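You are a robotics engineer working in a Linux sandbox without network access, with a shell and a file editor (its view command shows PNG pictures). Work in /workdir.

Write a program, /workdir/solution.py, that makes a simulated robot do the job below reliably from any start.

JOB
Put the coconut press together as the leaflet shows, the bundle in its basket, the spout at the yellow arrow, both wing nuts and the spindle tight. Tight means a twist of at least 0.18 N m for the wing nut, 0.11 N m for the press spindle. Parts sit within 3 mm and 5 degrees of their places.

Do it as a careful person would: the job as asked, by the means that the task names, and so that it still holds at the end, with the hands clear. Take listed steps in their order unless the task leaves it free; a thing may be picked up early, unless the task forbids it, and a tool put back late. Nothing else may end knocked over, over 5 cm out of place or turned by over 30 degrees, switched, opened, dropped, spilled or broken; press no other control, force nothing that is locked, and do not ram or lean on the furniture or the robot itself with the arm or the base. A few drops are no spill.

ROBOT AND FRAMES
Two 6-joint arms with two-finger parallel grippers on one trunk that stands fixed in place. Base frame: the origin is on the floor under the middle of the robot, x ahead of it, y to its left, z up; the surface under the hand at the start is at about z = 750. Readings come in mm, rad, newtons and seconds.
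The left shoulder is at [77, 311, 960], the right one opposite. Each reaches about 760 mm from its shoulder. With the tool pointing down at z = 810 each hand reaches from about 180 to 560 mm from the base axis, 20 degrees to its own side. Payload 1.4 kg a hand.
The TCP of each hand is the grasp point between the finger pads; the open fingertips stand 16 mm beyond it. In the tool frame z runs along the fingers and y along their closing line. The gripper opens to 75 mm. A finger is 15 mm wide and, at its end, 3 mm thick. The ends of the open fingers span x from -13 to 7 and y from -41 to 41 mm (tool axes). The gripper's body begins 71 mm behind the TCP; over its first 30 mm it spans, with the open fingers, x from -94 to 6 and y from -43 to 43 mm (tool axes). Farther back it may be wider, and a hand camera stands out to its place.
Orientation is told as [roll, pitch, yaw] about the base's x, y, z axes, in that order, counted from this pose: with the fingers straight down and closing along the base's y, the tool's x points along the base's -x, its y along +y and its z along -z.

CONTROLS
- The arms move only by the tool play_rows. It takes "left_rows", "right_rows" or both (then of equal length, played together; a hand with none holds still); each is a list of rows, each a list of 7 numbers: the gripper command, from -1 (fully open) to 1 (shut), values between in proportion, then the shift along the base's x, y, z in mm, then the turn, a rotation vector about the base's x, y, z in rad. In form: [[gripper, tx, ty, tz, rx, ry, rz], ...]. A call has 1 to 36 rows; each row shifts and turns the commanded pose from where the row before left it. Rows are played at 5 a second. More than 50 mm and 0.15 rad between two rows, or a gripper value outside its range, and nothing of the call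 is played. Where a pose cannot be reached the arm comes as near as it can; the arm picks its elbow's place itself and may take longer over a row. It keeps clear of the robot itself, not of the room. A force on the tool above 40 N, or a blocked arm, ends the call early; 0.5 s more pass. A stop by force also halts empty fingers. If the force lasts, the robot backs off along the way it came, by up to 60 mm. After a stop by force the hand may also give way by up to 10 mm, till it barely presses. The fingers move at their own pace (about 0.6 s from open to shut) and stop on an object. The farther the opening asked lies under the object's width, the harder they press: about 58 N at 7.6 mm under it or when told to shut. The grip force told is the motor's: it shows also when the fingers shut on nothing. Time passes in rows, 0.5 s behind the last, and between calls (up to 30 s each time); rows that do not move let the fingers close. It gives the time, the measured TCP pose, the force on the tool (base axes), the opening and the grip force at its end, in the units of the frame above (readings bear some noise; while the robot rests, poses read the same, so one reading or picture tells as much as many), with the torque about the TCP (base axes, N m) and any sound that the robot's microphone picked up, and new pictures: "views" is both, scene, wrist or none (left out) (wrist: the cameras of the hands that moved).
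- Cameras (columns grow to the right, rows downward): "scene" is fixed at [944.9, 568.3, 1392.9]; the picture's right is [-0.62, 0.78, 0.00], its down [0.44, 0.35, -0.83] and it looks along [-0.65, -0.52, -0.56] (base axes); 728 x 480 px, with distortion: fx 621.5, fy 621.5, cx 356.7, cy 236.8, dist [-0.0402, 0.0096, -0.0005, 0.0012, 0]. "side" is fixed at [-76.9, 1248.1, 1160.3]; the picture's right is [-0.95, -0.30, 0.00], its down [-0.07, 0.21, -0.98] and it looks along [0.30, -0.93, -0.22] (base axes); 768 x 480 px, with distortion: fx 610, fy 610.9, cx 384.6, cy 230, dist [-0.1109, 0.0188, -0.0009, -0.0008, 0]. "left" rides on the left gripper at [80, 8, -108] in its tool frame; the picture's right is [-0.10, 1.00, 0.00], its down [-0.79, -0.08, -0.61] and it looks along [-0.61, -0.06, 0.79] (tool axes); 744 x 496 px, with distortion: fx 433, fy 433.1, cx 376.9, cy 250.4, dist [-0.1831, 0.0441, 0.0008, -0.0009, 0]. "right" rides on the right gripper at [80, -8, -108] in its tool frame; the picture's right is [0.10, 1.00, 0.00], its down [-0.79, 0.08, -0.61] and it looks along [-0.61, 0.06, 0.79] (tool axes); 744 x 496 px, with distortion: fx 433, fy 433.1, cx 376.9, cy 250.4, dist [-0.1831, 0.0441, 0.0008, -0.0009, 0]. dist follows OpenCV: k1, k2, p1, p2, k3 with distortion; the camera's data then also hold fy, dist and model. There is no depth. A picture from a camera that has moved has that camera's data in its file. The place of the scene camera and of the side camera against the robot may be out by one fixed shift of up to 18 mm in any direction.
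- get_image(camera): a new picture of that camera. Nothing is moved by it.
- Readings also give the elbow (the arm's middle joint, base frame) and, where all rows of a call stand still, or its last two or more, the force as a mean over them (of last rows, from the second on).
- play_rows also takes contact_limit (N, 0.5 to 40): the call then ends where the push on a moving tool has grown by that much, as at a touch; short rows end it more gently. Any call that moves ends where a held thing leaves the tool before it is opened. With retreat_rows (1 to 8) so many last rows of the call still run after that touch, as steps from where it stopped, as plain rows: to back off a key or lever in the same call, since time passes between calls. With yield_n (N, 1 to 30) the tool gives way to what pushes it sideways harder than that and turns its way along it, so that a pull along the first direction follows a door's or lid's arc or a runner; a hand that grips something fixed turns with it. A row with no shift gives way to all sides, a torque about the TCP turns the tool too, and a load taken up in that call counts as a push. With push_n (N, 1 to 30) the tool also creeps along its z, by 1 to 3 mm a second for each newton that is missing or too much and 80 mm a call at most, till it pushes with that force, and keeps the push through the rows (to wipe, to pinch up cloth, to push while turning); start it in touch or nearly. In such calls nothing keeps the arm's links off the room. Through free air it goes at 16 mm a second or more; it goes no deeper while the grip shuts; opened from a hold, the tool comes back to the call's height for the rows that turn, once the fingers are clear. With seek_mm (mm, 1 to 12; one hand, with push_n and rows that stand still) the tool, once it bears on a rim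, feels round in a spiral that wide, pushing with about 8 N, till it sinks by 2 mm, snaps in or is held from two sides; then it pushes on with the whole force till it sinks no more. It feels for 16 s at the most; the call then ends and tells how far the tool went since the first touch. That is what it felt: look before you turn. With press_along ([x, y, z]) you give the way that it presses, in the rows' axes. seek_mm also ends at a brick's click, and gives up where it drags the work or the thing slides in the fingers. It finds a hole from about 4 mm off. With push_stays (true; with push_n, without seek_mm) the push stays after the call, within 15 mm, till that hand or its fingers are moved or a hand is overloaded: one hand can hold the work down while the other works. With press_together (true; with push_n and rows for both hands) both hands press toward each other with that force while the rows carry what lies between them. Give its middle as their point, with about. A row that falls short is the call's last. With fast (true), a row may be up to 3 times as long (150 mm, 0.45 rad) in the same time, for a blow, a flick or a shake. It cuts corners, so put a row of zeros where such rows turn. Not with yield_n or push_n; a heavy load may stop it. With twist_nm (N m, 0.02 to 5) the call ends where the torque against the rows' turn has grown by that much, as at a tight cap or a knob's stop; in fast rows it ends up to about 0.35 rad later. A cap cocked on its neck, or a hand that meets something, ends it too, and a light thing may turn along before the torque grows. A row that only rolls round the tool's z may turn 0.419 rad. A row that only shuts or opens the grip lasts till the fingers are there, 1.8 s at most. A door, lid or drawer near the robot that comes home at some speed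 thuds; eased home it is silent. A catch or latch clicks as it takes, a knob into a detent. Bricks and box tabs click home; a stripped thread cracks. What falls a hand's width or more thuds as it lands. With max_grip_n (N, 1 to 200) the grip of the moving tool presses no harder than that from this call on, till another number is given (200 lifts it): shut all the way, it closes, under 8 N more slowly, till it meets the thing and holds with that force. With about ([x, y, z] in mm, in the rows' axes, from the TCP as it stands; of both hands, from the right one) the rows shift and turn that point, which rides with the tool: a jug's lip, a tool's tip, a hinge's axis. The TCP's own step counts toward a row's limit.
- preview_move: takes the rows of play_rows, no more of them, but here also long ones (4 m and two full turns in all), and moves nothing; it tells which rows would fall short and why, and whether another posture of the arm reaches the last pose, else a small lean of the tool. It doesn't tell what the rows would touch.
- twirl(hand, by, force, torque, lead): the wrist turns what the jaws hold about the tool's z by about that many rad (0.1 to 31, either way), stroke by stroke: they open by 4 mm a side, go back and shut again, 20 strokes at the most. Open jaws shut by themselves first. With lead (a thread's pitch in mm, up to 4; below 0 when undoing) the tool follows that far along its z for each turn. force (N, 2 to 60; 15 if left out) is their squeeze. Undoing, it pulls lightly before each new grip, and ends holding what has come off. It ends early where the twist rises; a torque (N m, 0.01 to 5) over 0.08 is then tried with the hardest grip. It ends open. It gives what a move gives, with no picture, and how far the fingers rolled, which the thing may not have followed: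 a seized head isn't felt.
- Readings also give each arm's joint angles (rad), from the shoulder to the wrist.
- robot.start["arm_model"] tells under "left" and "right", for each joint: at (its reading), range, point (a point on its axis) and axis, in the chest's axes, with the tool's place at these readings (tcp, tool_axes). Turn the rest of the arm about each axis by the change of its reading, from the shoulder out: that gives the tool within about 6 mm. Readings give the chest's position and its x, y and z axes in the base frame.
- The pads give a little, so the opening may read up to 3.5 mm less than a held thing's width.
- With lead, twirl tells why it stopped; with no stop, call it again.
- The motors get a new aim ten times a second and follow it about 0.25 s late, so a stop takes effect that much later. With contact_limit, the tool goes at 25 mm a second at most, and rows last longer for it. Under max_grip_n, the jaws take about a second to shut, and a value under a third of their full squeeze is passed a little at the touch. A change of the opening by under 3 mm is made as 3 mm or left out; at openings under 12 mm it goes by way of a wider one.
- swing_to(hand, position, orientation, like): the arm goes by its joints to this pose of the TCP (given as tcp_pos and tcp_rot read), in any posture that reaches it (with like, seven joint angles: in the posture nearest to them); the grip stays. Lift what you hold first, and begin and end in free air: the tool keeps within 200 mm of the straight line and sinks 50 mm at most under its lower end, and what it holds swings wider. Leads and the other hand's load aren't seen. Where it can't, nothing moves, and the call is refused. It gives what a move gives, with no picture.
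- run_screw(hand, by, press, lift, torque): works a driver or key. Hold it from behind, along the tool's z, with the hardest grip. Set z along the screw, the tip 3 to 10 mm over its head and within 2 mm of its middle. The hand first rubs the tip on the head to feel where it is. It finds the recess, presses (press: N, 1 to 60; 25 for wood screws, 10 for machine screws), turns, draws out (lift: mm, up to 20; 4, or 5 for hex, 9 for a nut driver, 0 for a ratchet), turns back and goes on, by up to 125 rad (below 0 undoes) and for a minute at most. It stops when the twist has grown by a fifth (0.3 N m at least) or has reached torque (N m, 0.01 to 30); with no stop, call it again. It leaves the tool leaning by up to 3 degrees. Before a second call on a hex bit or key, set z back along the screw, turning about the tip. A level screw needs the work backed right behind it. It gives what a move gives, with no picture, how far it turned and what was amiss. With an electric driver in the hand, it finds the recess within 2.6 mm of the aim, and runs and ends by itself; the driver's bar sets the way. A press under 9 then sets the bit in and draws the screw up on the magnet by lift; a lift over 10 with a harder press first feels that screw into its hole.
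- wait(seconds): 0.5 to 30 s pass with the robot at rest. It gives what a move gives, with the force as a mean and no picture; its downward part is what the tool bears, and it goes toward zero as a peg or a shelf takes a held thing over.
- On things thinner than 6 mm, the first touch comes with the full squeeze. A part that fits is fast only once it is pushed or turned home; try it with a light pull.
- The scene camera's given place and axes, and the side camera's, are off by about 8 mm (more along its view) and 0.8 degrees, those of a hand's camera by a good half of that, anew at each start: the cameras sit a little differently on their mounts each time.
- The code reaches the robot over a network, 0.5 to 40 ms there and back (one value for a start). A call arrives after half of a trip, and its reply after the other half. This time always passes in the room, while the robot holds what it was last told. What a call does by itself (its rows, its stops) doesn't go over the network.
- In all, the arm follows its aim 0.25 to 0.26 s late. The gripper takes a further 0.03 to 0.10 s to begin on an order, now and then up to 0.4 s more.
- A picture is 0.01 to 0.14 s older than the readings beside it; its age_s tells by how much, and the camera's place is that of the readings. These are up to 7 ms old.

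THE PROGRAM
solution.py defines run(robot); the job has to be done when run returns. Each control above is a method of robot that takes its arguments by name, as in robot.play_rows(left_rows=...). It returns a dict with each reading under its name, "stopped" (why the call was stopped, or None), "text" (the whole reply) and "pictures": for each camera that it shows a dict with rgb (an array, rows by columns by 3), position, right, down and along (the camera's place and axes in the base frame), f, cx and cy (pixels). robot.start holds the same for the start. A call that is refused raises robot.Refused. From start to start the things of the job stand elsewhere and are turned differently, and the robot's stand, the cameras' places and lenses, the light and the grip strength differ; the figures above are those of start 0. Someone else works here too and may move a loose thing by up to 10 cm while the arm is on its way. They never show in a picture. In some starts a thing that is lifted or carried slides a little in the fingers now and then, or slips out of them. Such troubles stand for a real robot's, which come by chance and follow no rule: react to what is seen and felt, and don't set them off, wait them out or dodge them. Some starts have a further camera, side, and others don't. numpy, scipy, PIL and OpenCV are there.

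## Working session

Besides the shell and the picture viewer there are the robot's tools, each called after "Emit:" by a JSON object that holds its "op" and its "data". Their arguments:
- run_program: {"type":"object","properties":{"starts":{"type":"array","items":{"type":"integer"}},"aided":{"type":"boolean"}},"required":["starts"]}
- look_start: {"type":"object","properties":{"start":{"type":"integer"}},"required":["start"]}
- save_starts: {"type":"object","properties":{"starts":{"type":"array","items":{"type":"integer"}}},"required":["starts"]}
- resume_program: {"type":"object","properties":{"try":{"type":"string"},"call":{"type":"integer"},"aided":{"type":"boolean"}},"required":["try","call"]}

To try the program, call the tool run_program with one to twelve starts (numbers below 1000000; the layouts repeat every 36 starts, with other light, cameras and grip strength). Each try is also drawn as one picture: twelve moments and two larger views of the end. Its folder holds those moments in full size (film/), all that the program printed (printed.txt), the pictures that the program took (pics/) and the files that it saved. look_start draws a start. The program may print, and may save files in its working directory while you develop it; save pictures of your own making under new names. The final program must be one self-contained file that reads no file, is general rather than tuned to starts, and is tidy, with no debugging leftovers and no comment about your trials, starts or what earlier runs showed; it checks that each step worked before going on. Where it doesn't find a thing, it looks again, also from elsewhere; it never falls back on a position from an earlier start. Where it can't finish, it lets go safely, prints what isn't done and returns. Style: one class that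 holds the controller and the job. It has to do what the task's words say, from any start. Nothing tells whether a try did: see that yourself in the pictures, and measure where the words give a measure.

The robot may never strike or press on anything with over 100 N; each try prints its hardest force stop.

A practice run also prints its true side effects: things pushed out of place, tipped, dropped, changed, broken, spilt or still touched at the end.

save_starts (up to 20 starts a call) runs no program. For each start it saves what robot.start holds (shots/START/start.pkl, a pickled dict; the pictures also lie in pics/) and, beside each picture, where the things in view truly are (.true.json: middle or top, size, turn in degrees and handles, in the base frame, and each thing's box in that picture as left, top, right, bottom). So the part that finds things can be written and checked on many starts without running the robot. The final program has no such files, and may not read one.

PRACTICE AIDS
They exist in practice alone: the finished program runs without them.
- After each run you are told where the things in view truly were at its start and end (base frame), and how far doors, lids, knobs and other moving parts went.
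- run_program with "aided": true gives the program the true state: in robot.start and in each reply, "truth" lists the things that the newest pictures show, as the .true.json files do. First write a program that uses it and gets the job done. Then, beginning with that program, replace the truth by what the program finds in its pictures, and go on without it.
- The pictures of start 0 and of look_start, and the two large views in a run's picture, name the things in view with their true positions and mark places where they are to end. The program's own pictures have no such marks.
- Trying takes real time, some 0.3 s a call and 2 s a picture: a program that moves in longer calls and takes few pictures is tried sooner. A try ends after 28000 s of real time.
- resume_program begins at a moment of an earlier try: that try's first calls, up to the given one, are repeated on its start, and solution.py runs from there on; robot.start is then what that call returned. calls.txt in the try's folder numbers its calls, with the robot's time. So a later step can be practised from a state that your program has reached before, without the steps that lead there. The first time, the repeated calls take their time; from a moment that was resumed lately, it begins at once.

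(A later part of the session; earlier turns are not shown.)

```bash
cd /workdir; cat src/c_hand.py src/d_parts.py src/e_search.py
```

```text
# ---------------------------------------------------------------- the hand

FINGER_FRONT = [(6.6, 24.94, -61.4), (6.6, 24.85, -54.4), (6.6, 8.52, -15.4), (6.6, 6.76, -9.4), (6.6, 5.07, .6),
                (6.6, 3.67, 8.6), (6.6, 2.3, 15.1)]
FINGER_BACK = [(-2.6, 0, 15.6), (-7.8, -.15, 10.6), (-17.1, 0, .6), (-44.3, 1.8, -29.4), (-52.2, 2.4, -37.4)]
FINGER_END = [(6.1, 2.2, 15.1), (6.1, .6, 15.1)]
FINGER_CUTS = [(16, -3, 2.8), (-15, -31.5, 8.6), (-38, -53, 18.4), (-54, -94, 25.3), (-71, -94, 25.3)]  # z, back, thick


def finger(side):
    cuts = [[(x, side * y, z) for x in (7, back) for y in (0, thick)] for z, back, thick in FINGER_CUTS]
    return shape([hull(a + b, 'black') for a, b in zip(cuts, cuts[1:])])


FINGERS = {side: finger(side) for side in (1, -1)}
PALM = shape([block((-94, 7), (-44, 44), (-90, -62), 'black'), block((-92, -60), (-17, 17), (-114, -90), 'black'),
              drum(30, -200, -90, 'black', at=pose([-44, 0, 0]))])


def hand_bodies(tool, opening):
    return [(tool, PALM)] + [(tool @ pose([0, side * opening / 2, 0]), FINGERS[side]) for side in (1, -1)]


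def finger_edges(view, mount, opening):
    """The outlines of a hand's fingers in its own camera, with their rates for a step of the camera's mount."""
    lines = np.array([pair for chain in (FINGER_FRONT, FINGER_BACK, FINGER_END) for pair in zip(chain, chain[1:])])
    points, tangents = along_lines(lines + [0, opening / 2, 0], 1.5)
    points, tangents = np.vstack([points, points * [1, -1, 1]]), np.vstack([-tangents, tangents * [1, -1, 1]])
    edges = project_edges(view, mount, pose(mount[:3, 3]), points - mount[:3, 3], tangents)
    edges.rates = -edges.rates
    edges.paint = np.full(len(points), 'black')
    edges.outline = edges.weight = edges.trust = np.ones(len(points))
    return subset(edges, in_picture(view, edges.pixels) & (edges.pixels[:, 1] < .85 * view.size[1]))


def hand_balls(opening):
    """Middles (tool frame) and radii of balls that cover the hand with its camera and wrist, with a margin."""
    cuts = between(FINGER_CUTS, [0, .2, .45, .7, 1, 1.4, 1.8, 2.3, 2.7])
    balls = [(x, side * (opening / 2 + y), z, (16 - z) / 16) for z, back, thick in cuts for side in (1, -1)
             for x in np.linspace(7, back, 2 + int(-back / 13)) for y in (0, thick)]
    balls += [(x, y, -73, 21) for x in (-4, -30, -56, -82) for y in np.linspace(-1, 1, 5) * max(32, opening / 2 + 12)]
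    balls += [(-44, 0, z, 37) for z in (-105, -135, -166, -195)] + [(x, 0, -118, 16) for x in (5, 25, 45, 65)]
    balls = np.array(balls + [(89, 0, -120, 32)], float)
    return balls[:, :3], balls[:, 3]


# ---------------------------------------------------------------- the arm

DOWN = np.diag([-1., 1., -1.])
UPPER_ARM, FOREARM, WRIST_LINK, WRIST_TO_TCP = 264., np.array([245., 0, 60]), 74.05, np.array([-43.95, 0, -166.3])
STRAIGHT = np.arctan2(FOREARM[2], FOREARM[0])
LOWEST = np.array([-1.7, -1.2, STRAIGHT + .25, -1.5, .35, -2.03])
HIGHEST = np.array([1.7, 2., 3., 1.5, 2.8, 2.03])
FRICTION = np.array([3., 9., 8., 5., 6.5, 5.5]) / 1000  # rad by which each joint trails its aim
STIFFNESS = np.array([80., 80., 80., 40., 12., 10.])  # N m per rad
LINK_MASSES = [(1, 1.47, (0, 0, 132)), (2, .98, (122, 0, 30)), (3, .47, (50, 0, -44)), (4, .4, (0, 0, 0)),
               (5, .55, (-3, 0, -85))]
LINK_SHAPES = {1: shape([drum(40, -30, 300, 'black')]), 2: shape([block((0, 280), (-36, 36), (20, 95), 'black')]),
               3: shape([block((0, 95), (-32, 32), (-106, 30), 'black')])}
LINK_BALLS = {2: [(x, 0, 60) for x in (0, 60, 120, 180, 245)], 3: [(62, 0, -74), (55, 0, -15)]}
CAMERA = shape([ball(22, (89, 0, -120), 'black'), block((-20, 80), (-10, 10), (-126, -110), 'black')])
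HAND_SPACE = shape([block((-115, 125), (-75, 75), (-230, -40), 'black')])
TRUNK = shape([block((-60, 162), (-432, 432), (790, 862), 'black'), drum(45, 860, 1700, 'black', at=pose([-25, 0, 0]))]
              + [drum(52, 860, 1000, 'black', at=pose([60, y, 0])) for y in (300, -300)])


def shoulder(side):
    return np.array([60., 300 * side, 960])


def joint_axes(side):
    return np.array([-side * Z, Y, Y, Y, side * X, side * Z])


def link_poses(side, q):
    """The frames behind the six joints and that of the tool, for one posture or many."""
    q = np.asarray(q) - np.array([0, 0, 1, 1, 1, 0]) * np.pi / 2
    places = [shoulder(side), 20 * X, UPPER_ARM * Z, FOREARM, -WRIST_LINK * Z, 0 * Z]
    frames = [np.eye(4)]
    for joint, (place, axis) in enumerate(zip(places, joint_axes(side))):
        frames.append(frames[-1] @ pose(place, turn(q[..., joint, None] * axis)))
    return frames[1:] + [frames[-1] @ pose(WRIST_TO_TCP, DOWN)]


def tool_pose(side, q):
    return link_poses(side, q)[-1]


def posture(side, T):
    """The joint angles for tool poses; beyond reach, the elbow is given as overstretched."""
    axes = T[..., :3, :3] @ DOWN
    wrist = T[..., :3, 3] - axes @ WRIST_TO_TCP - shoulder(side)
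    bearing = np.arctan2(wrist[..., 1], wrist[..., 0])
    c, s = np.cos(bearing)[..., None], np.sin(bearing)[..., None]
    ahead, across = c * axes[..., 0, :] + s * axes[..., 1, :], c * axes[..., 1, :] - s * axes[..., 0, :]
    pitch = np.arctan2(ahead[..., 2], axes[..., 2, 2])
    x = np.hypot(wrist[..., 0], wrist[..., 1]) - 20 + WRIST_LINK * np.sin(pitch)
    z = wrist[..., 2] + WRIST_LINK * np.cos(pitch)
    fore = norm(FOREARM)
    elbow = np.arccos(np.clip((x * x + z * z - UPPER_ARM ** 2 - fore ** 2) / (2 * UPPER_ARM * fore), -1, 1))
    lean = np.arctan2(x, z) - np.arctan2(fore * np.sin(elbow), UPPER_ARM + fore * np.cos(elbow))
    return np.stack([-side * bearing, lean, elbow + STRAIGHT, pitch - lean - elbow - STRAIGHT + np.pi,
                     np.pi / 2 - side * np.arcsin(np.clip(across[..., 2], -1, 1)),
                     side * np.arctan2(across[..., 0], across[..., 1])], -1)


def leeway(q):
    """How far (rad) a posture is from the nearest joint limit."""
    return np.minimum(q - LOWEST, HIGHEST - q).min(-1)


def arm_statics(side, q):
    """The step of the tool per turn of each joint (a row each), and the torque (N m) of the arm's weight on it."""
    frames = np.stack(link_poses(side, q), -3)
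    joints, tcp = frames[..., :6, :3, 3], frames[..., 6:, :3, 3]
    axes = np.einsum('...jab,jb->...ja', frames[..., :6, :3, :3], joint_axes(side))
    torque = sum((np.arange(6) <= link) * np.cross(axes, frames[..., [link], :3, :] @ [*at, 1] - joints)[..., 2] * mass
                 for link, mass, at in LINK_MASSES)
    return np.concatenate([np.cross(axes, tcp - joints), axes], -1), torque * -9.81e-3


def told_tool(reply, hand):
    return pose(reply[hand + '_tcp_pos'], Rotation.from_euler('xyz', reply[hand + '_tcp_rot']).as_matrix() @ DOWN)


# ---------------------------------------------------------------- the things (origin: middle of the underside)

TABLE, BOARD = 750., 8.
ROD_X, ROD_TOP, BASE_TOP, TUBE_LENGTH, BEAM_HEIGHT, BUSH_TOP, BAR_HEIGHT = 85.2, 161., 14., 114., 18., 23.7, 70.
ALONG_X, ALONG_Y = spun(Y * np.pi / 2), spun(-X * np.pi / 2)
RODS = pose([[ROD_X, 0, 0], [-ROD_X, 0, 0]])
FLAT = np.array([1., 1, 0, 0, 0, 1])


def part(solids, ways=1, mass=0., holds=(), leans=((0, 0),), freedom=np.ones(6), rough=.15, creases=.5, match=.36,
         squeeze=60., level=TABLE + .75 * BOARD):
    """A shape that looks the same in so many ways about z (0: in all), and may rest at these leans about x and y.

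    Each hold is a point between the pads, the closing line, the width there and its worth."""
    body = shape(solids, ways=ways, mass=mass, freedom=freedom, rough=rough, creases=creases, match=match,
                 squeeze=squeeze, level=level, holds=holds, grips=None, sketches=None,
                 marked=any(hasattr(solid, 'telltale') for solid in solids))
    rests = spun(np.radians([(*lean, 0) for lean in leans]))
    body.rests = raised(rests, -carry(rests, body.skin)[..., 2].min(1) * np.any(leans, 1))
    return body


def grips_of(body):
    """The tool poses, in a part's frame, from which the fingers can take it."""
    if body.grips is None:
        found = []
        for point, closing, width, worth in body.holds:
            level = spun(turn_onto(Y, unit(np.array(closing, float)))) @ spun(np.outer(circle(30), Y))
            axes = np.vstack([level, level @ about_z(np.pi)])
            if body.ways == 0 or point[1] > 45:
                axes = (about_z(circle(24))[:, None] @ pose(point) @ axes).reshape(-1, 4, 4)
            else:
                axes = pose(point) @ axes
            opening = min(width + (14 if width < 10 else 20), 75)
            for pad, firmness in (((1.5, 0, 10.5), .8), ((-1.5, 0, 3), 1.)):
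                tools = axes @ pose(-np.array(pad))
                middles, radii = hand_balls(opening)
                free = clearance([(np.eye(4), body)], carry(tools, middles), radii) > 1.5
                found += [(T, width, opening, worth * firmness) for T in tools[free]]
        body.grips = Record(**dict(zip(('tool', 'width', 'opening', 'worth'), map(np.array, zip(*found)))))
    return body.grips


def distrust(body, grip):
    """Lowers the worth of a grip that has failed, and of those like it."""
    change = body.grips.tool - grip.tool
    body.grips.worth[(norm(change[:, :3, 3], axis=1) < 12) & (norm(change[:, :3, 2], axis=1) < .45)] *= .5


BASE = part([block((-105, 105), (-75, 75), (3.5, BASE_TOP), 'green', 1.5),
             telltale(hull([(x, y, z) for x, y in ((0, -73.5), (12.4, -62), (-12.4, -62)) for z in (13, 14.2)], 'brass'))]
            + [drum(5, 12, ROD_TOP - 1, 'steel', at=rod) for rod in RODS]
            + [drum(5, ROD_TOP - 1, ROD_TOP, 'steel', top=4, at=rod) for rod in RODS]
            + [drum(3.3, low, high, 'steel', top=top, at=pin) for pin in about_z(circle(4)) @ pose([46.1, 46.1, 0])
               for low, high, top in ((14, 20.2, None), (20.2, 22.7, .5))], freedom=FLAT, match=.33,
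            level=TABLE, holds=[((x, 0, 112), Y, 10, 1.) for x in (ROD_X, -ROD_X)])
PAN = part([drum(60.4, 1, 2, 'steel'), drum(60.4, 2, 24, 'steel', bore=59.2, top=63.9),
            drum(45, 2, 9, 'steel', top=43.1),
            telltale(drum(5.8, -89, -61, 'steel', bore=4.8, at=pose(9 * Z) @ ALONG_Y))],
           mass=.15, holds=[((0, 62, 15), Y, 2.5, 1.)])
BASKET = part([drum(49.8, 0, 75, 'steel', bore=46.5)], ways=0, mass=.15, holds=[((0, 48, 66), Y, 3.3, 1.)],
              leans=[(0, 0), (90, 0)])
BUNDLE = part([drum(21, 0, 6, 'pale', top=27.3), drum(27.3, 6, 44.5, 'pale'), drum(27.3, 44.5, 49, 'pale', top=22),
               telltale(drum(8.5, 50, 51, 'red', bore=5.8))], ways=0, mass=.08, holds=[((0, 0, 40), Y, 55, 1.)],
              leans=[(0, 0), (90, 0)], rough=1., creases=0., match=.27, squeeze=15.)
PLATE = part([drum(45, 1.5, 6, 'steel'), drum(15.7, 6, 11, 'steel', top=12), drum(12, 11, 50, 'steel'),
              drum(12, 50, 51, 'steel', top=11)], ways=0, mass=.2, holds=[((0, 0, 39), Y, 24, 1.)],
             leans=[(0, 0), (55, 0)])
TUBE = part([drum(9.8, 0, TUBE_LENGTH, 'black', bore=5.9)], ways=0, mass=.05, leans=[(0, 0), (90, 0)], match=.45,
            holds=[((0, 0, 102), Y, 19.6, 1.), ((0, 0, 84), Y, 19.6, 1.)])
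BEAM = part([block((-105, 105), (-16, 16), (0, BEAM_HEIGHT), 'green', 1.),
             telltale(drum(14.1, BEAM_HEIGHT, BUSH_TOP, 'brass', bore=9.8))]
            + [drum(5.75, -.1, BEAM_HEIGHT + .1, 'black', at=rod) for rod in RODS], ways=2, mass=.3,
            holds=[((x, 0, 10), Y, 32, 1 - abs(x) / 60) for x in (0, 25, -25)] + [((30, 0, 9), Z, 18, .3)],
            leans=[(0, 0), (90, 0)])
WING = ((9, 1), (16.5, 4.6), (25, 14.2), (23.6, 23), (14.4, 22.9), (9, 11.6))
NUT = part([drum(10.1, 0, 12.8, 'brass', bore=6)]
           + [telltale(hull([(side * x, y, z) for x, z in WING for y in (-1.8, 1.8)], 'brass')) for side in (1, -1)],
           ways=2, mass=.03, holds=[((0, 0, 9), Y, 20, 1.), ((0, 0, 16), X, 49.5, .6)], match=.4,
           leans=[(0, 0), (35, 0), (0, 35), (90, 0), (127, 0)])
SPINDLE = part([drum(7.8, 0, 58, 'steel'), drum(12, 58, 79.5, 'steel'),
                drum(4.9, -43, 43, 'steel', at=pose(BAR_HEIGHT * Z) @ ALONG_X)]
               + [telltale(ball(9.2, (x, 0, BAR_HEIGHT), 'red')) for x in (48, -48)],
               ways=2, mass=.2, leans=[(86, 0), (0, 0)],
               holds=[((0, 0, BAR_HEIGHT), Y, 24, 1.)] + [((x, 0, BAR_HEIGHT), Z, 9.8, .6) for x in (25, -25)]
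               + [((0, 0, z), X, 15.6, worth) for z, worth in ((41, .9), (33, .6), (23, .4), (12, .3))])
TRAY = part([block((-155, 155), (-135, 135), (1.5, BOARD), 'pale', 1.)], ways=2, freedom=FLAT, rough=1.5, creases=0.,
            level=TABLE)
SOCKET = part([drum(16, 0, 30, 'pale', bore=8.6)], ways=0, freedom=FLAT, rough=.4, level=TABLE + BOARD)
THINGS = {'base': BASE, 'first board': TRAY, 'second board': TRAY, 'pan': PAN, 'basket': BASKET, 'bundle': BUNDLE,
          'plate': PLATE, 'first tube': TUBE, 'second tube': TUBE, 'beam': BEAM, 'spindle': SPINDLE,
          'first nut': NUT, 'second nut': NUT, 'socket': SOCKET}

# Space to keep out of: all that may stand on the bench before it has been surveyed; the leaflet and what lies beyond
# the bench's ends, counted from between the boards; the peg on which a tube stands.
UNSURVEYED = shape([block((170, 1000), (-900, 900), (TABLE, TABLE + 220), 'pale')]
                   + [block((-300, 1000), (560 * side, 900 * side), (TABLE, 1600), 'pale') for side in (1, -1)])
SURROUNDINGS = shape([hull([(x, y, z) for x, z in ((214, 0), (420, 0), (350, 270)) for y in (-280, 280)], 'pale')]
                     + [block((-700, 700), ends, (0, 900), 'pale') for ends in ((-900, -635), (720, 900))])
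PEG = shape([drum(6, 0, 22, 'steel')])


def guides_of(body):
    """The points of a part that have to meet their places when it is fitted."""
    return RODS[:, :3, 3] if body is BEAM else np.zeros((1, 3))


def threaded(body, pitch, holds):
    """Adds a thread, and grips about the axis with the hand at several leans.

    Each hold is a height, the width there, the opening that clears it, its worth and the hand's bearings."""
    found = [(pose(height * Z, turn(np.radians(bearing) * Z) @ turn(-lean * Y) @ DOWN) @ pose([-1.5, 0, -10.5]), *more)
             for height, *more, bearings in holds for bearing in np.r_[bearings, np.add(bearings, 180)]
             for lean in (.2, .4, .6, .72, .82, .95)]
    body.pitch = pitch
    body.twists = Record(**dict(zip(('tool', 'width', 'opening', 'worth'), map(np.array, zip(*found)))))


threaded(NUT, 1.5, [(9.5, 20, 62, 1., [0]), (9.5, 20, 62, .8, [-15, 15]), (16, 49.5, 62, .9, [90]),
                    (16, 49.5, 62, .7, [83, 97])])
threaded(SPINDLE, 3., [(BAR_HEIGHT + 5, 24, 40, 1., np.arange(-45, 46, 15)), (BAR_HEIGHT + 11, 24, 40, .4, [70, 90, 110])])


def job_step(name, x, z, hovers, within, lean=.07, tight=0., torque=0.):
    """A part, where it comes to rest on the base, the heights over that at which it is lined up, and how closely.

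    A threaded part then runs down to the height tight, and is turned till the hand feels this torque (N m)."""
    ways = THINGS[name].ways if THINGS[name].ways and not torque else 12
    return Record(name=name, seats=pose([x, 0, z]) @ about_z(circle(ways)), hovers=hovers, within=within, lean=lean,
                  tight=tight, torque=torque)


STEPS = [job_step('pan', 0, 15, [12], .8), job_step('basket', 0, 18, [25], .8),
         job_step('bundle', 0, 24, [74, 7], 1., lean=.3), job_step('plate', 0, 76, [21], .7),
         job_step('first tube', ROD_X, 14.5, [150.5], .5), job_step('second tube', -ROD_X, 14.5, [150.5], .5),
         job_step('beam', 0, 128.5, [36.5], .6),
         job_step('first nut', ROD_X, 155.5, [9.5], .5, lean=.25, tight=147, torque=.42),
         job_step('second nut', -ROD_X, 155.5, [9.5], .5, lean=.25, tight=147, torque=.42),
         job_step('spindle', 0, 150, [7], .6, lean=.15, tight=131, torque=.36)]


# ---------------------------------------------------------------- searching a picture for a thing

PAINTS = np.array(['black', 'brass', 'green', 'pale', 'red', 'shade', 'steel'])
SIGHTS = unit(thinned(unit(np.mgrid[-9:9:18j, -9:9:18j, -9:9:18j].reshape(3, -1).T), .27))


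def has_fallen(body, T):
    return T[..., 2, :3] @ body.rests[0, 2, :3] < .7


def sketches_of(body, view):
    """The edge points of a body as seen from each of the SIGHTS."""
    if body.sketches is None:
        found = []
        for sight in SIGHTS:
            camera = pose(body.middle + 420 * sight, turn(turn_onto(Z, -sight)))
            edges = visible_edges(view, camera, np.eye(4), body)
            shares = np.cumsum(edges.weight / edges.weight.sum() + .25 * edges.telltale / (edges.telltale.sum() + 3))
            edges = subset(edges, np.searchsorted(shares, (np.arange(56) + .5) / 56 * shares[-1]))
            found.append((edges.world, edges.tangents, np.searchsorted(PAINTS, edges.paint)))
        body.sketches = Record(**dict(zip(('points', 'tangents', 'paint'), map(np.array, zip(*found)))))
    return body.sketches


def chart(view, camera, blinds):
    """Maps of a picture: the distance to an edge of each of 8 directions, the borders of each paint, what is free."""
    dx, dy = (d - .55 * d.mean(-1, keepdims=True) for d in (view.dx, view.dy))
    doubled = cv2.GaussianBlur(np.stack([(dx * dx - dy * dy).sum(-1), 2 * (dx * dy).sum(-1)], -1), (0, 0), .7) @ [1, 1j]
    slope = 100 * np.sqrt(doubled) / (1.2 + view.rgb.mean(-1) / 70)
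    edges = cv2.Canny(slope.real.astype(np.int16), slope.imag.astype(np.int16), 70, 140, L2gradient=True) > 0
    gaps = [cv2.distanceTransform(np.uint8(~(edges & (np.abs(wrapped(np.angle(doubled) - angle)) < .65))),
                                  cv2.DIST_L2, 3) for angle in circle(8)]
    around = np.ones((7, 7))
    borders = [cv2.dilate(cv2.dilate(share, around) * (1 - .8 * cv2.erode(share, around) * (share.min() < 1)), around)
               for share in (np.float32(paint_share(paint, view.rgb)) for paint in PAINTS)]
    grid = np.stack(np.meshgrid(*(np.arange(1.5, size, 4) for size in view.size)), -1)
    eye, rays = camera[:3, 3], to_rays(view.lens, grid.reshape(-1, 2)) @ camera[:3, :3].T
    ranges = (TABLE - eye[2]) / np.minimum(rays[:, 2], -.01)
    free = (cast(blinds, eye, rays)[0] > ranges) & (ranges < 700)
    free = cv2.resize(np.uint8(free.reshape(grid.shape[:2])), tuple(view.size), interpolation=cv2.INTER_NEAREST)
    free = cv2.erode(free, around, borderValue=0) > 0
    return Record(gaps=np.array(gaps), borders=np.array(borders), free=free, spots=np.argwhere(edges & free))


def search(view, camera, maps, body, dice, count=12000):
    """The likeliest poses of a body at rest on the bench: throws that put one of its edge points on an edge of
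    the picture, of which the best are improved by trial."""
    sketches, eye = sketches_of(body, view), camera[:3, 3]

    def sketch(T, toward_eye):
        return subset(sketches, (np.einsum('nij,ni->nj', T[:, :3, :3], toward_eye) @ SIGHTS.T).argmax(1))

    def merit(T, width):
        edges, seen = sketch(T, eye - carry(T, [body.middle])[:, 0]), inverse(camera) @ T
        points, tangents = carry(seen, edges.points), edges.tangents @ np.swapaxes(seen[:, :3, :3], 1, 2)
        x, y = np.moveaxis(np.clip(to_pixels(view.lens, points) + .5, 0, view.size - 1).astype(int), -1, 0)
        heading = tangents * points[..., 2:] - points * tangents[..., 2:]
        way = np.round(np.arctan2(heading[..., 1], heading[..., 0]) * 8 / np.pi).astype(int)
        along, across = (1 / (1 + (maps.gaps[(way + k) % 8, y, x] / width) ** 2) for k in (4, 0))
        votes = (along - .35 * across) * (.1 + maps.borders[edges.paint, y, x])
        return np.where(maps.free[y, x], votes, .2).mean(1) - .08 * has_fallen(body, T)

    def throws(paint, count):
        odds = maps.borders[paint][tuple(maps.spots.T)].astype(float) ** 3 + 1e-9
        rays = to_rays(view.lens, dice.choice(maps.spots, count, p=odds / odds.sum())[:, ::-1]) @ camera[:3, :3].T
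        rests = body.rests[dice.integers(len(body.rests), size=count) * dice.integers(2, size=count)]
        T = about_z(dice.uniform(0, 2 * np.pi, count)) @ rests
        edges = sketch(T, -rays)
        chosen = ((edges.paint == paint) + dice.random(edges.paint.shape)).argmax(1)
        points = carry(T, edges.points[np.arange(count), chosen, None])[:, 0]
        ranges = (body.level + points[:, 2] - eye[2]) / rays[:, 2]
        return pose(eye + ranges[:, None] * rays - points) @ T

    def best(T, width, spacing, most):
        merits = np.concatenate([merit(some, width) for some in np.array_split(T, len(T) // 1500 + 1)])
        order = np.argsort(-merits)
        marks = np.hstack([carry(T[order], [body.middle])[:, 0] / spacing, 1.2 * T[order, 2, :3]])
        return T[order[np.sort(np.unique(np.round(marks), axis=0, return_index=True)[1])[:most]]]

    if len(maps.spots) == 0:
        return []
    paints, least = np.unique(sketches.paint), 1.2 + body.radius / 70
    T = best(np.vstack([throws(paint, count // len(paints)) for paint in paints]), 2.5 * least, 12, 30)
    for size in (3, 2, 1.3, .8):
        shifts = dice.normal(size=(60, len(T), 3)) * size * least * (np.arange(60) > 0)[:, None, None]
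        yaws = shifts[..., 2] * 1.5 / body.radius
        yaws[36:], shifts[36:] = yaws[36:] / 3 + circle(24)[:, None], shifts[36:] / 3
        pivots = np.where(T[:, 2, 2:3] > .9, T[:, :3, 3], carry(T, [body.middle])[:, 0])
        trials = pose(pivots + shifts * [1, 1, 0]) @ about_z(yaws) @ pose(-pivots) @ T
        merits = merit(trials.reshape(-1, 4, 4), least * max(1, .6 * size)).reshape(60, -1)
        T = trials[merits.argmax(0), np.arange(len(T))]
    T = best(T, least, 20, 6)
    return zip(T, merit(T, least))
```

```bash
cd /workdir; cat src/f_belief.py src/g_move.py
```

```text
# ---------------------------------------------------------------- the job

def sigmas(shift, rotation):
    return np.r_[np.broadcast_to(shift, 3), np.broadcast_to(rotation, 3)]


# An arm's faults: offsets of its joints, their sag per N m, a fixed shift of the tool, and slack that comes and goes.
USUAL_FAULTS = np.array([[0, 0, -20, 0, 0, 0], [0, .8, 4, 5, 4, 0], [0] * 6, [0] * 6]) / 1000
FAULT_SPREAD = np.array([[.006, .008, .025, .05, .04, .04], [0, .0006, .002, .003, .003, 0], sigmas(15, .002),
                         sigmas(.7, .003)])
FIRST_SCOPE = np.diag(sigmas([4, 4, 8], .09) ** 2)
PARKED = np.array([-.45, 0., 1.55, 1.4, np.pi / 2, 0.])
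SURVEY = between([[-.3, .05, 1.55, 1.42, 1.55, 1.3], [-.15, .05, 1.55, 1.42, 1.05, 1.5], [.3, .15, 1.5, 1.4, .92, 1.8]],
                 np.linspace(0, 2, 5))
APPROACH, LIFT, STROKE_LIFT, RELEASE, SCREWING_REACH = 42., 36., 14., 63., 575.


class PressJob:
    """Puts the press together.

    One Kalman filter holds the poses of all things, the mounts of the hand cameras and the faults of the arms;
    every picture corrects it. A step that has to be begun again raises InterruptedError, and one that cannot be
    done raises RuntimeError."""

    def __init__(self, robot):
        self.robot, self.dice = robot, np.random.default_rng(1)
        self.spread, self.frames = np.zeros((0, 0)), []
        self.arms = self.left, self.right = self.add_arm('left', 1), self.add_arm('right', -1)
        self.things = {name: self.add_frame(name, np.eye(4), np.zeros(6), None, shape=body, credit=0., last=None)
                       for name, body in THINGS.items()}
        self.base, self.bounds = self.things['base'], [(np.eye(4), UNSURVEYED)]
        self.read(robot.start)
        for arm in self.arms:
            self.learn(self.rates(arm)[:3], np.eye(3) / 30, (arm.told - self.place(arm))[:3, 3] / 30)

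    # ------------------------------------------------------------ what the robot believes

    def add_unknowns(self, deviations):
        self.spread = block_diag(self.spread, np.diag(np.ravel(deviations) ** 2))
        return slice(len(self.spread) - np.size(deviations), len(self.spread))

    def add_frame(self, name, T, deviations, parent, **more):
        self.frames.append(Record(name=name, T=T, parent=parent, slot=self.add_unknowns(deviations), **more))
        return self.frames[-1]

    def add_arm(self, name, side):
        tool = told_tool(self.robot.start, name)
        arm = Record(name=name, side=side, q=posture(side, tool), aim=posture(side, tool), grip=75., load=None,
                     faults=USUAL_FAULTS.copy(), slot=self.add_unknowns(FAULT_SPREAD), mounted=False)
        mount = inverse(tool) @ told_pose(self.robot.start['pictures'][name])
        arm.camera = self.add_frame(name + ' camera', mount, sigmas(5.5, .006), arm)
        return arm

    def read(self, reply):
        """Takes in the readings of a reply; the farther an arm has moved, the less is known of its slack."""
        for arm in self.arms:
            arm.told, arm.opening = told_tool(reply, arm.name), reply[arm.name + '_grip_width']
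            arm.q, before = posture(arm.side, arm.told), arm.q
            arm.motions, arm.weight = arm_statics(arm.side, arm.q)
            kept, slack = np.exp(-norm(arm.q - before)), slice(arm.slot.stop - 6, arm.slot.stop)
            arm.faults[3] *= kept
            self.spread[slack] *= kept
            self.spread[:, slack] *= kept
            self.spread[slack, slack] += np.diag(FAULT_SPREAD[3] ** 2) * (1 - kept ** 2)
        self.reply = reply

    def place(self, frame):
        """The pose of a thing, a camera or an arm's tool in the robot's base frame."""
        if frame is None:
            return np.eye(4)
        if frame in self.arms:
            return self.tool_at(frame, frame.q, frame.weight)
        return self.place(frame.parent) @ frame.T

    def tool_at(self, arm, q, weight):
        offsets, sag, shift, slack = arm.faults
        T = tool_pose(arm.side, q + offsets + sag * weight)
        return pose(T[..., :3, 3] + (shift + slack)[:3], turn((shift + slack)[3:]) @ T[..., :3, :3])

    def posture_for(self, arm, T):
        """The joint readings at which the tool truly has these poses."""
        offsets, sag, shift, slack = arm.faults
        q = posture(arm.side, pose(T[..., :3, 3] - (shift + slack)[:3], turn(-(shift + slack)[3:]) @ T[..., :3, :3]))
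        q, near = q - offsets, leeway(q) > -.15
        q[near] -= sag * arm_statics(arm.side, q[near])[1]
        return q

    def rates(self, frame):
        """How a frame's pose changes with each unknown."""
        rates = np.zeros((6, len(self.spread)))
        if frame in self.arms:
            rates[:, frame.slot] = np.hstack([frame.motions.T, frame.motions.T * frame.weight, np.eye(6), np.eye(6)])
        elif frame is not None:
            axes = self.place(frame.parent)[:3, :3]
            rates = lever(axes @ frame.T[:3, 3]) @ self.rates(frame.parent)
            rates[:, frame.slot] = block_diag(axes, axes)
        return rates

    def rates_against(self, frame, other):
        return self.rates(frame) - lever((self.place(frame) - self.place(other))[:3, 3]) @ self.rates(other)

    def learn(self, rates, information, vector, noise=0.):
        """The filter's update by a measurement that is given in information form."""
        shared = self.spread @ rates.T
        gain = shared @ inverse(np.eye(len(rates)) + information @ (rates @ shared + noise))
        change = gain @ vector
        self.spread -= gain @ information @ shared.T
        self.spread = (self.spread + self.spread.T) / 2
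        for frame in self.frames:
            frame.T = nudged(frame.T, change[frame.slot])
        for arm in self.arms:
            arm.faults += change[arm.slot].reshape(4, 6)

    def doubt(self, thing, shift, rotation):
        """Allows for a move of about this size that was not seen."""
        self.spread[thing.slot, thing.slot] += np.diag(sigmas(shift, rotation) ** 2 * thing.shape.freedom)

    def attach(self, thing, parent):
        """From now on the thing rides on this frame: an arm, the base or, with None, the table."""
        back = inverse(self.place(parent))
        change = np.eye(len(self.spread))
        change[thing.slot] = block_diag(back[:3, :3], back[:3, :3]) @ self.rates_against(thing, parent)
        self.spread = change @ self.spread @ change.T
        thing.T, thing.parent = back @ self.place(thing), parent
        for arm in self.arms:
            arm.load = thing if arm is parent else None if arm.load is thing else arm.load

    def assume(self, thing, T, deviations, parent=None):
        """Forgets what was known of a thing and starts anew from this pose."""
        self.attach(thing, parent)
        self.spread[thing.slot], self.spread[:, thing.slot] = 0, 0
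        self.spread[thing.slot, thing.slot] = np.diag(deviations ** 2)
        thing.T, thing.credit = T, max(thing.credit, .2)

    def lose(self, thing):
        self.attach(thing, None)
        thing.credit, thing.last = 0., carry(self.place(thing), thing.shape.middle)

    def known(self, but=()):
        return [thing for thing in self.things.values() if thing.credit > 0 and thing not in but]

    def bodies(self, but=()):
        return [(np.eye(4), TRUNK)] + [(self.place(thing), thing.shape) for thing in self.known(but)]

    def arm_bodies(self, arm):
        links, tool = link_poses(arm.side, arm.q), self.place(arm)
        return [(links[i], body) for i, body in LINK_SHAPES.items()] + hand_bodies(tool, arm.opening) + [(tool, CAMERA)]

    def other(self, arm):
        return self.left if arm is self.right else self.right

    # ------------------------------------------------------------ moving

    def play(self, arm, aims, **options):
        """Plays a row for each commanded posture; tells why the rows were cut short, or None."""
        for first in range(0, len(aims), 36):
            chunk = np.vstack([arm.aim, aims[first:first + 36]])
            poses = tool_pose(arm.side, chunk)
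            rows = [[1 - arm.grip / 37.5, *step_between(A, B).tolist()] for A, B in zip(poses, poses[1:])]
            self.read(self.robot.play_rows(**{arm.name + '_rows': rows}, **options))
            cut = self.reply['stopped'] or ('a row fell short' if 'short' in self.reply['text'] else None)
            arm.aim = arm.q.copy() if cut else chunk[-1]
            if arm.load and arm.grip == 0 and arm.opening < (.8 if 'left the tool' in str(cut) else .3) * arm.held:
                self.lose(arm.load)
                raise InterruptedError
            if cut:
                return cut
        return None

    def drive(self, arm, path, pace=1., lead=None, spin=None, **options):
        """Moves through postures, starting and ending gently. The aim leads by what friction holds back.

        pace is the speed as a share of that of plain rows; spin is the same for turning, where that differs."""
        knots, spin = np.vstack([arm.q, path]), spin or pace
        fine = between(knots, np.linspace(0, len(knots) - 1, 16 * len(knots) - 15))
        if lead is None:
            swings = accumulate(np.diff(fine, axis=0) / .003, lambda a, b: np.clip(a + b, -1, 1), initial=np.zeros(6))
            lead = FRICTION * np.array(list(swings)) + self.burden(arm, fine)
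        fine = np.vstack([arm.aim, (fine + lead)[1:]])
        poses = tool_pose(arm.side, fine)
        shifts = norm(np.diff(poses[:, :3, 3], axis=0), axis=1) / 44 / pace
        turns = norm(turn_of(poses[1:, :3, :3] @ np.swapaxes(poses[:-1, :3, :3], 1, 2)), axis=1) / .135 / spin
        effort = np.r_[0, np.cumsum(np.max([shifts, turns, np.abs(np.diff(fine, axis=0)).max(1) / .22 / spin], 0))]
        count = int(effort[-1]) + 4
        speeds = np.minimum(1, np.minimum(np.arange(1, count + 1) / 2, np.arange(count, 0, -1) / 4))
        where = np.interp(np.cumsum(speeds) / speeds.sum() * effort[-1], effort, np.arange(len(fine)))
        return self.play(arm, between(fine, where), fast=spin > 1, **options)

    def burden(self, arm, q):
        """The lead of the aim that bears the weight of what the hand holds."""
        return arm_statics(arm.side, q)[0][..., 2] / STIFFNESS * (arm.load.shape.mass * 9.81e-3 if arm.load else 0)

    def line(self, arm, target):
        start = self.place(arm)
        step = step_between(start, target)
        count = int(max(norm(step[:3]) / 12, norm(step[3:]) / .1)) + 1
        path = self.posture_for(arm, nudged(start, np.outer(np.arange(1, count + 1) / count, step)))
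        return np.clip(path, LOWEST, HIGHEST)

    def glide(self, arm, target, pace=.35, **options):
        """Moves the tool along a straight line."""
        return self.drive(arm, self.line(arm, target), pace, **options)

    def arrive(self, arm, target, way, within, tries=4):
        """Backs off a little and comes in again along the way, until the tool is this close to the target.

        Every joint arrives from the same side each time, so that its friction repeats and can be allowed for."""
        goal, before = self.posture_for(arm, np.array([target, pose(-3 * way) @ target]))
        lead = arm.aim - arm.q
        rub = lead - self.burden(arm, goal)
        heading = np.sign(np.where(np.abs(goal - before) > .001, goal - before, rub))
        lead = np.where(heading * rub > .3 * FRICTION, lead, lead - rub + heading * FRICTION)
        for _ in range(tries):
            if self.miss(arm, target) < within:
                break
            back = heading * (2 * FRICTION + .014)
            self.play(arm, goal + lead - np.outer([1, 1, .55, .2, 0], back))
            lead = lead + .6 * np.clip(goal - arm.q, -.015, .015)
        return self.miss(arm, target)

    def miss(self, arm, target):
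        """How far (mm) the tool, or the leading end of its load, is from the target; a load's height counts less."""
        tool = self.place(arm)
        points = carry(arm.load.T, guides_of(arm.load.shape)) if arm.load else np.zeros((1, 3))
        shifts = (carry(target, points) - carry(tool, points)) * [1, 1, .3 if arm.load else 1]
        return max(norm(shifts, axis=1).max(), 30 * norm(step_between(tool, target)[3:]))

    def set_grip(self, arm, opening, rows=1, **options):
        arm.grip = float(np.clip(opening, 0, 75))
        self.play(arm, np.tile(arm.aim, (rows, 1)), **options)

    def room(self, arm, q, bodies, opening=None, cargo=np.zeros((0, 3))):
        """For each posture, the room that the arm has, with points (tool frame) that it carries."""
        middles, radii = hand_balls(max(arm.opening, arm.grip) if opening is None else opening)
        links = link_poses(arm.side, q)
        points = np.concatenate([carry(self.tool_at(arm, q, arm.weight), np.vstack([middles, cargo]))]
                                + [carry(links[i], balls) for i, balls in LINK_BALLS.items()], 1)
        radii = np.r_[radii, np.zeros(len(cargo)), np.full(sum(map(len, LINK_BALLS.values())), 45)]
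        return np.minimum(clearance(bodies + self.bounds, points, radii), (points[..., 2] - radii).min(1) - TABLE)

    def obstacles(self, arm, but=()):
        return self.bodies([arm.load, *but]) + self.arm_bodies(self.other(arm))

    def travel(self, arm, goal, pace=1.):
        """Moves to a posture by way of two others, chosen for a short path with much room."""
        bodies = self.obstacles(arm)
        cargo = carry(arm.load.T, arm.load.shape.skin) if arm.load else np.zeros((0, 3))
        ends = np.array([arm.q, goal])
        least = min(5, self.room(arm, ends, bodies, cargo=cargo).min() - 1.5)

        def length(a, b):
            return norm((a - b) * [400, 400, 300, 200, 160, 110], axis=-1)

        def cost(a, b):
            room = self.room(arm, np.linspace(a, b, int(length(a, b) / 12) + 2), bodies, cargo=cargo)
            return length(a, b) * np.mean(1 + ((30 - room) / 9) ** 2) if room.min() > least else np.inf

        def stops(end, count, reach):
            tool = tool_pose(arm.side, end)
            inward = unit((shoulder(arm.side) - tool[:3, 3]) * [1, 1, 0])
            shares = self.dice.uniform([.1, -.15, 0], [1, .6, .4], (count, 3)) * self.dice.uniform(.2, 1, (count, 1))
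            near = posture(arm.side, pose(reach * shares @ [Z, inward, -tool[:3, 2]]) @ tool)
            near = np.clip(near + self.dice.normal(size=near.shape) * (reach - 220) / 1000, LOWEST, HIGHEST)
            return np.vstack([end, near]), np.array([0] + [cost(end, q) + 20 for q in near])

        for reach in (220, 350, 500):
            (firsts, costs_in), (seconds, costs_out) = (stops(end, 12, reach) for end in ends)
            spans = length(firsts[:, None], seconds)
            bounds = costs_in[:, None] + costs_out + spans
            best, path = np.inf, None
            for rank, (i, j) in enumerate(zip(*np.unravel_index(np.argsort(bounds, axis=None), bounds.shape))):
                if bounds[i, j] * (1 + rank / 100) >= best:
                    break
                total = bounds[i, j] - spans[i, j] + cost(firsts[i], seconds[j])
                if total < best:
                    best, path = total, np.array([firsts[i], seconds[j], goal])
            if path is not None:
                return self.drive(arm, path, pace * (.7 if arm.load else 1))
        return 'no free path'
```

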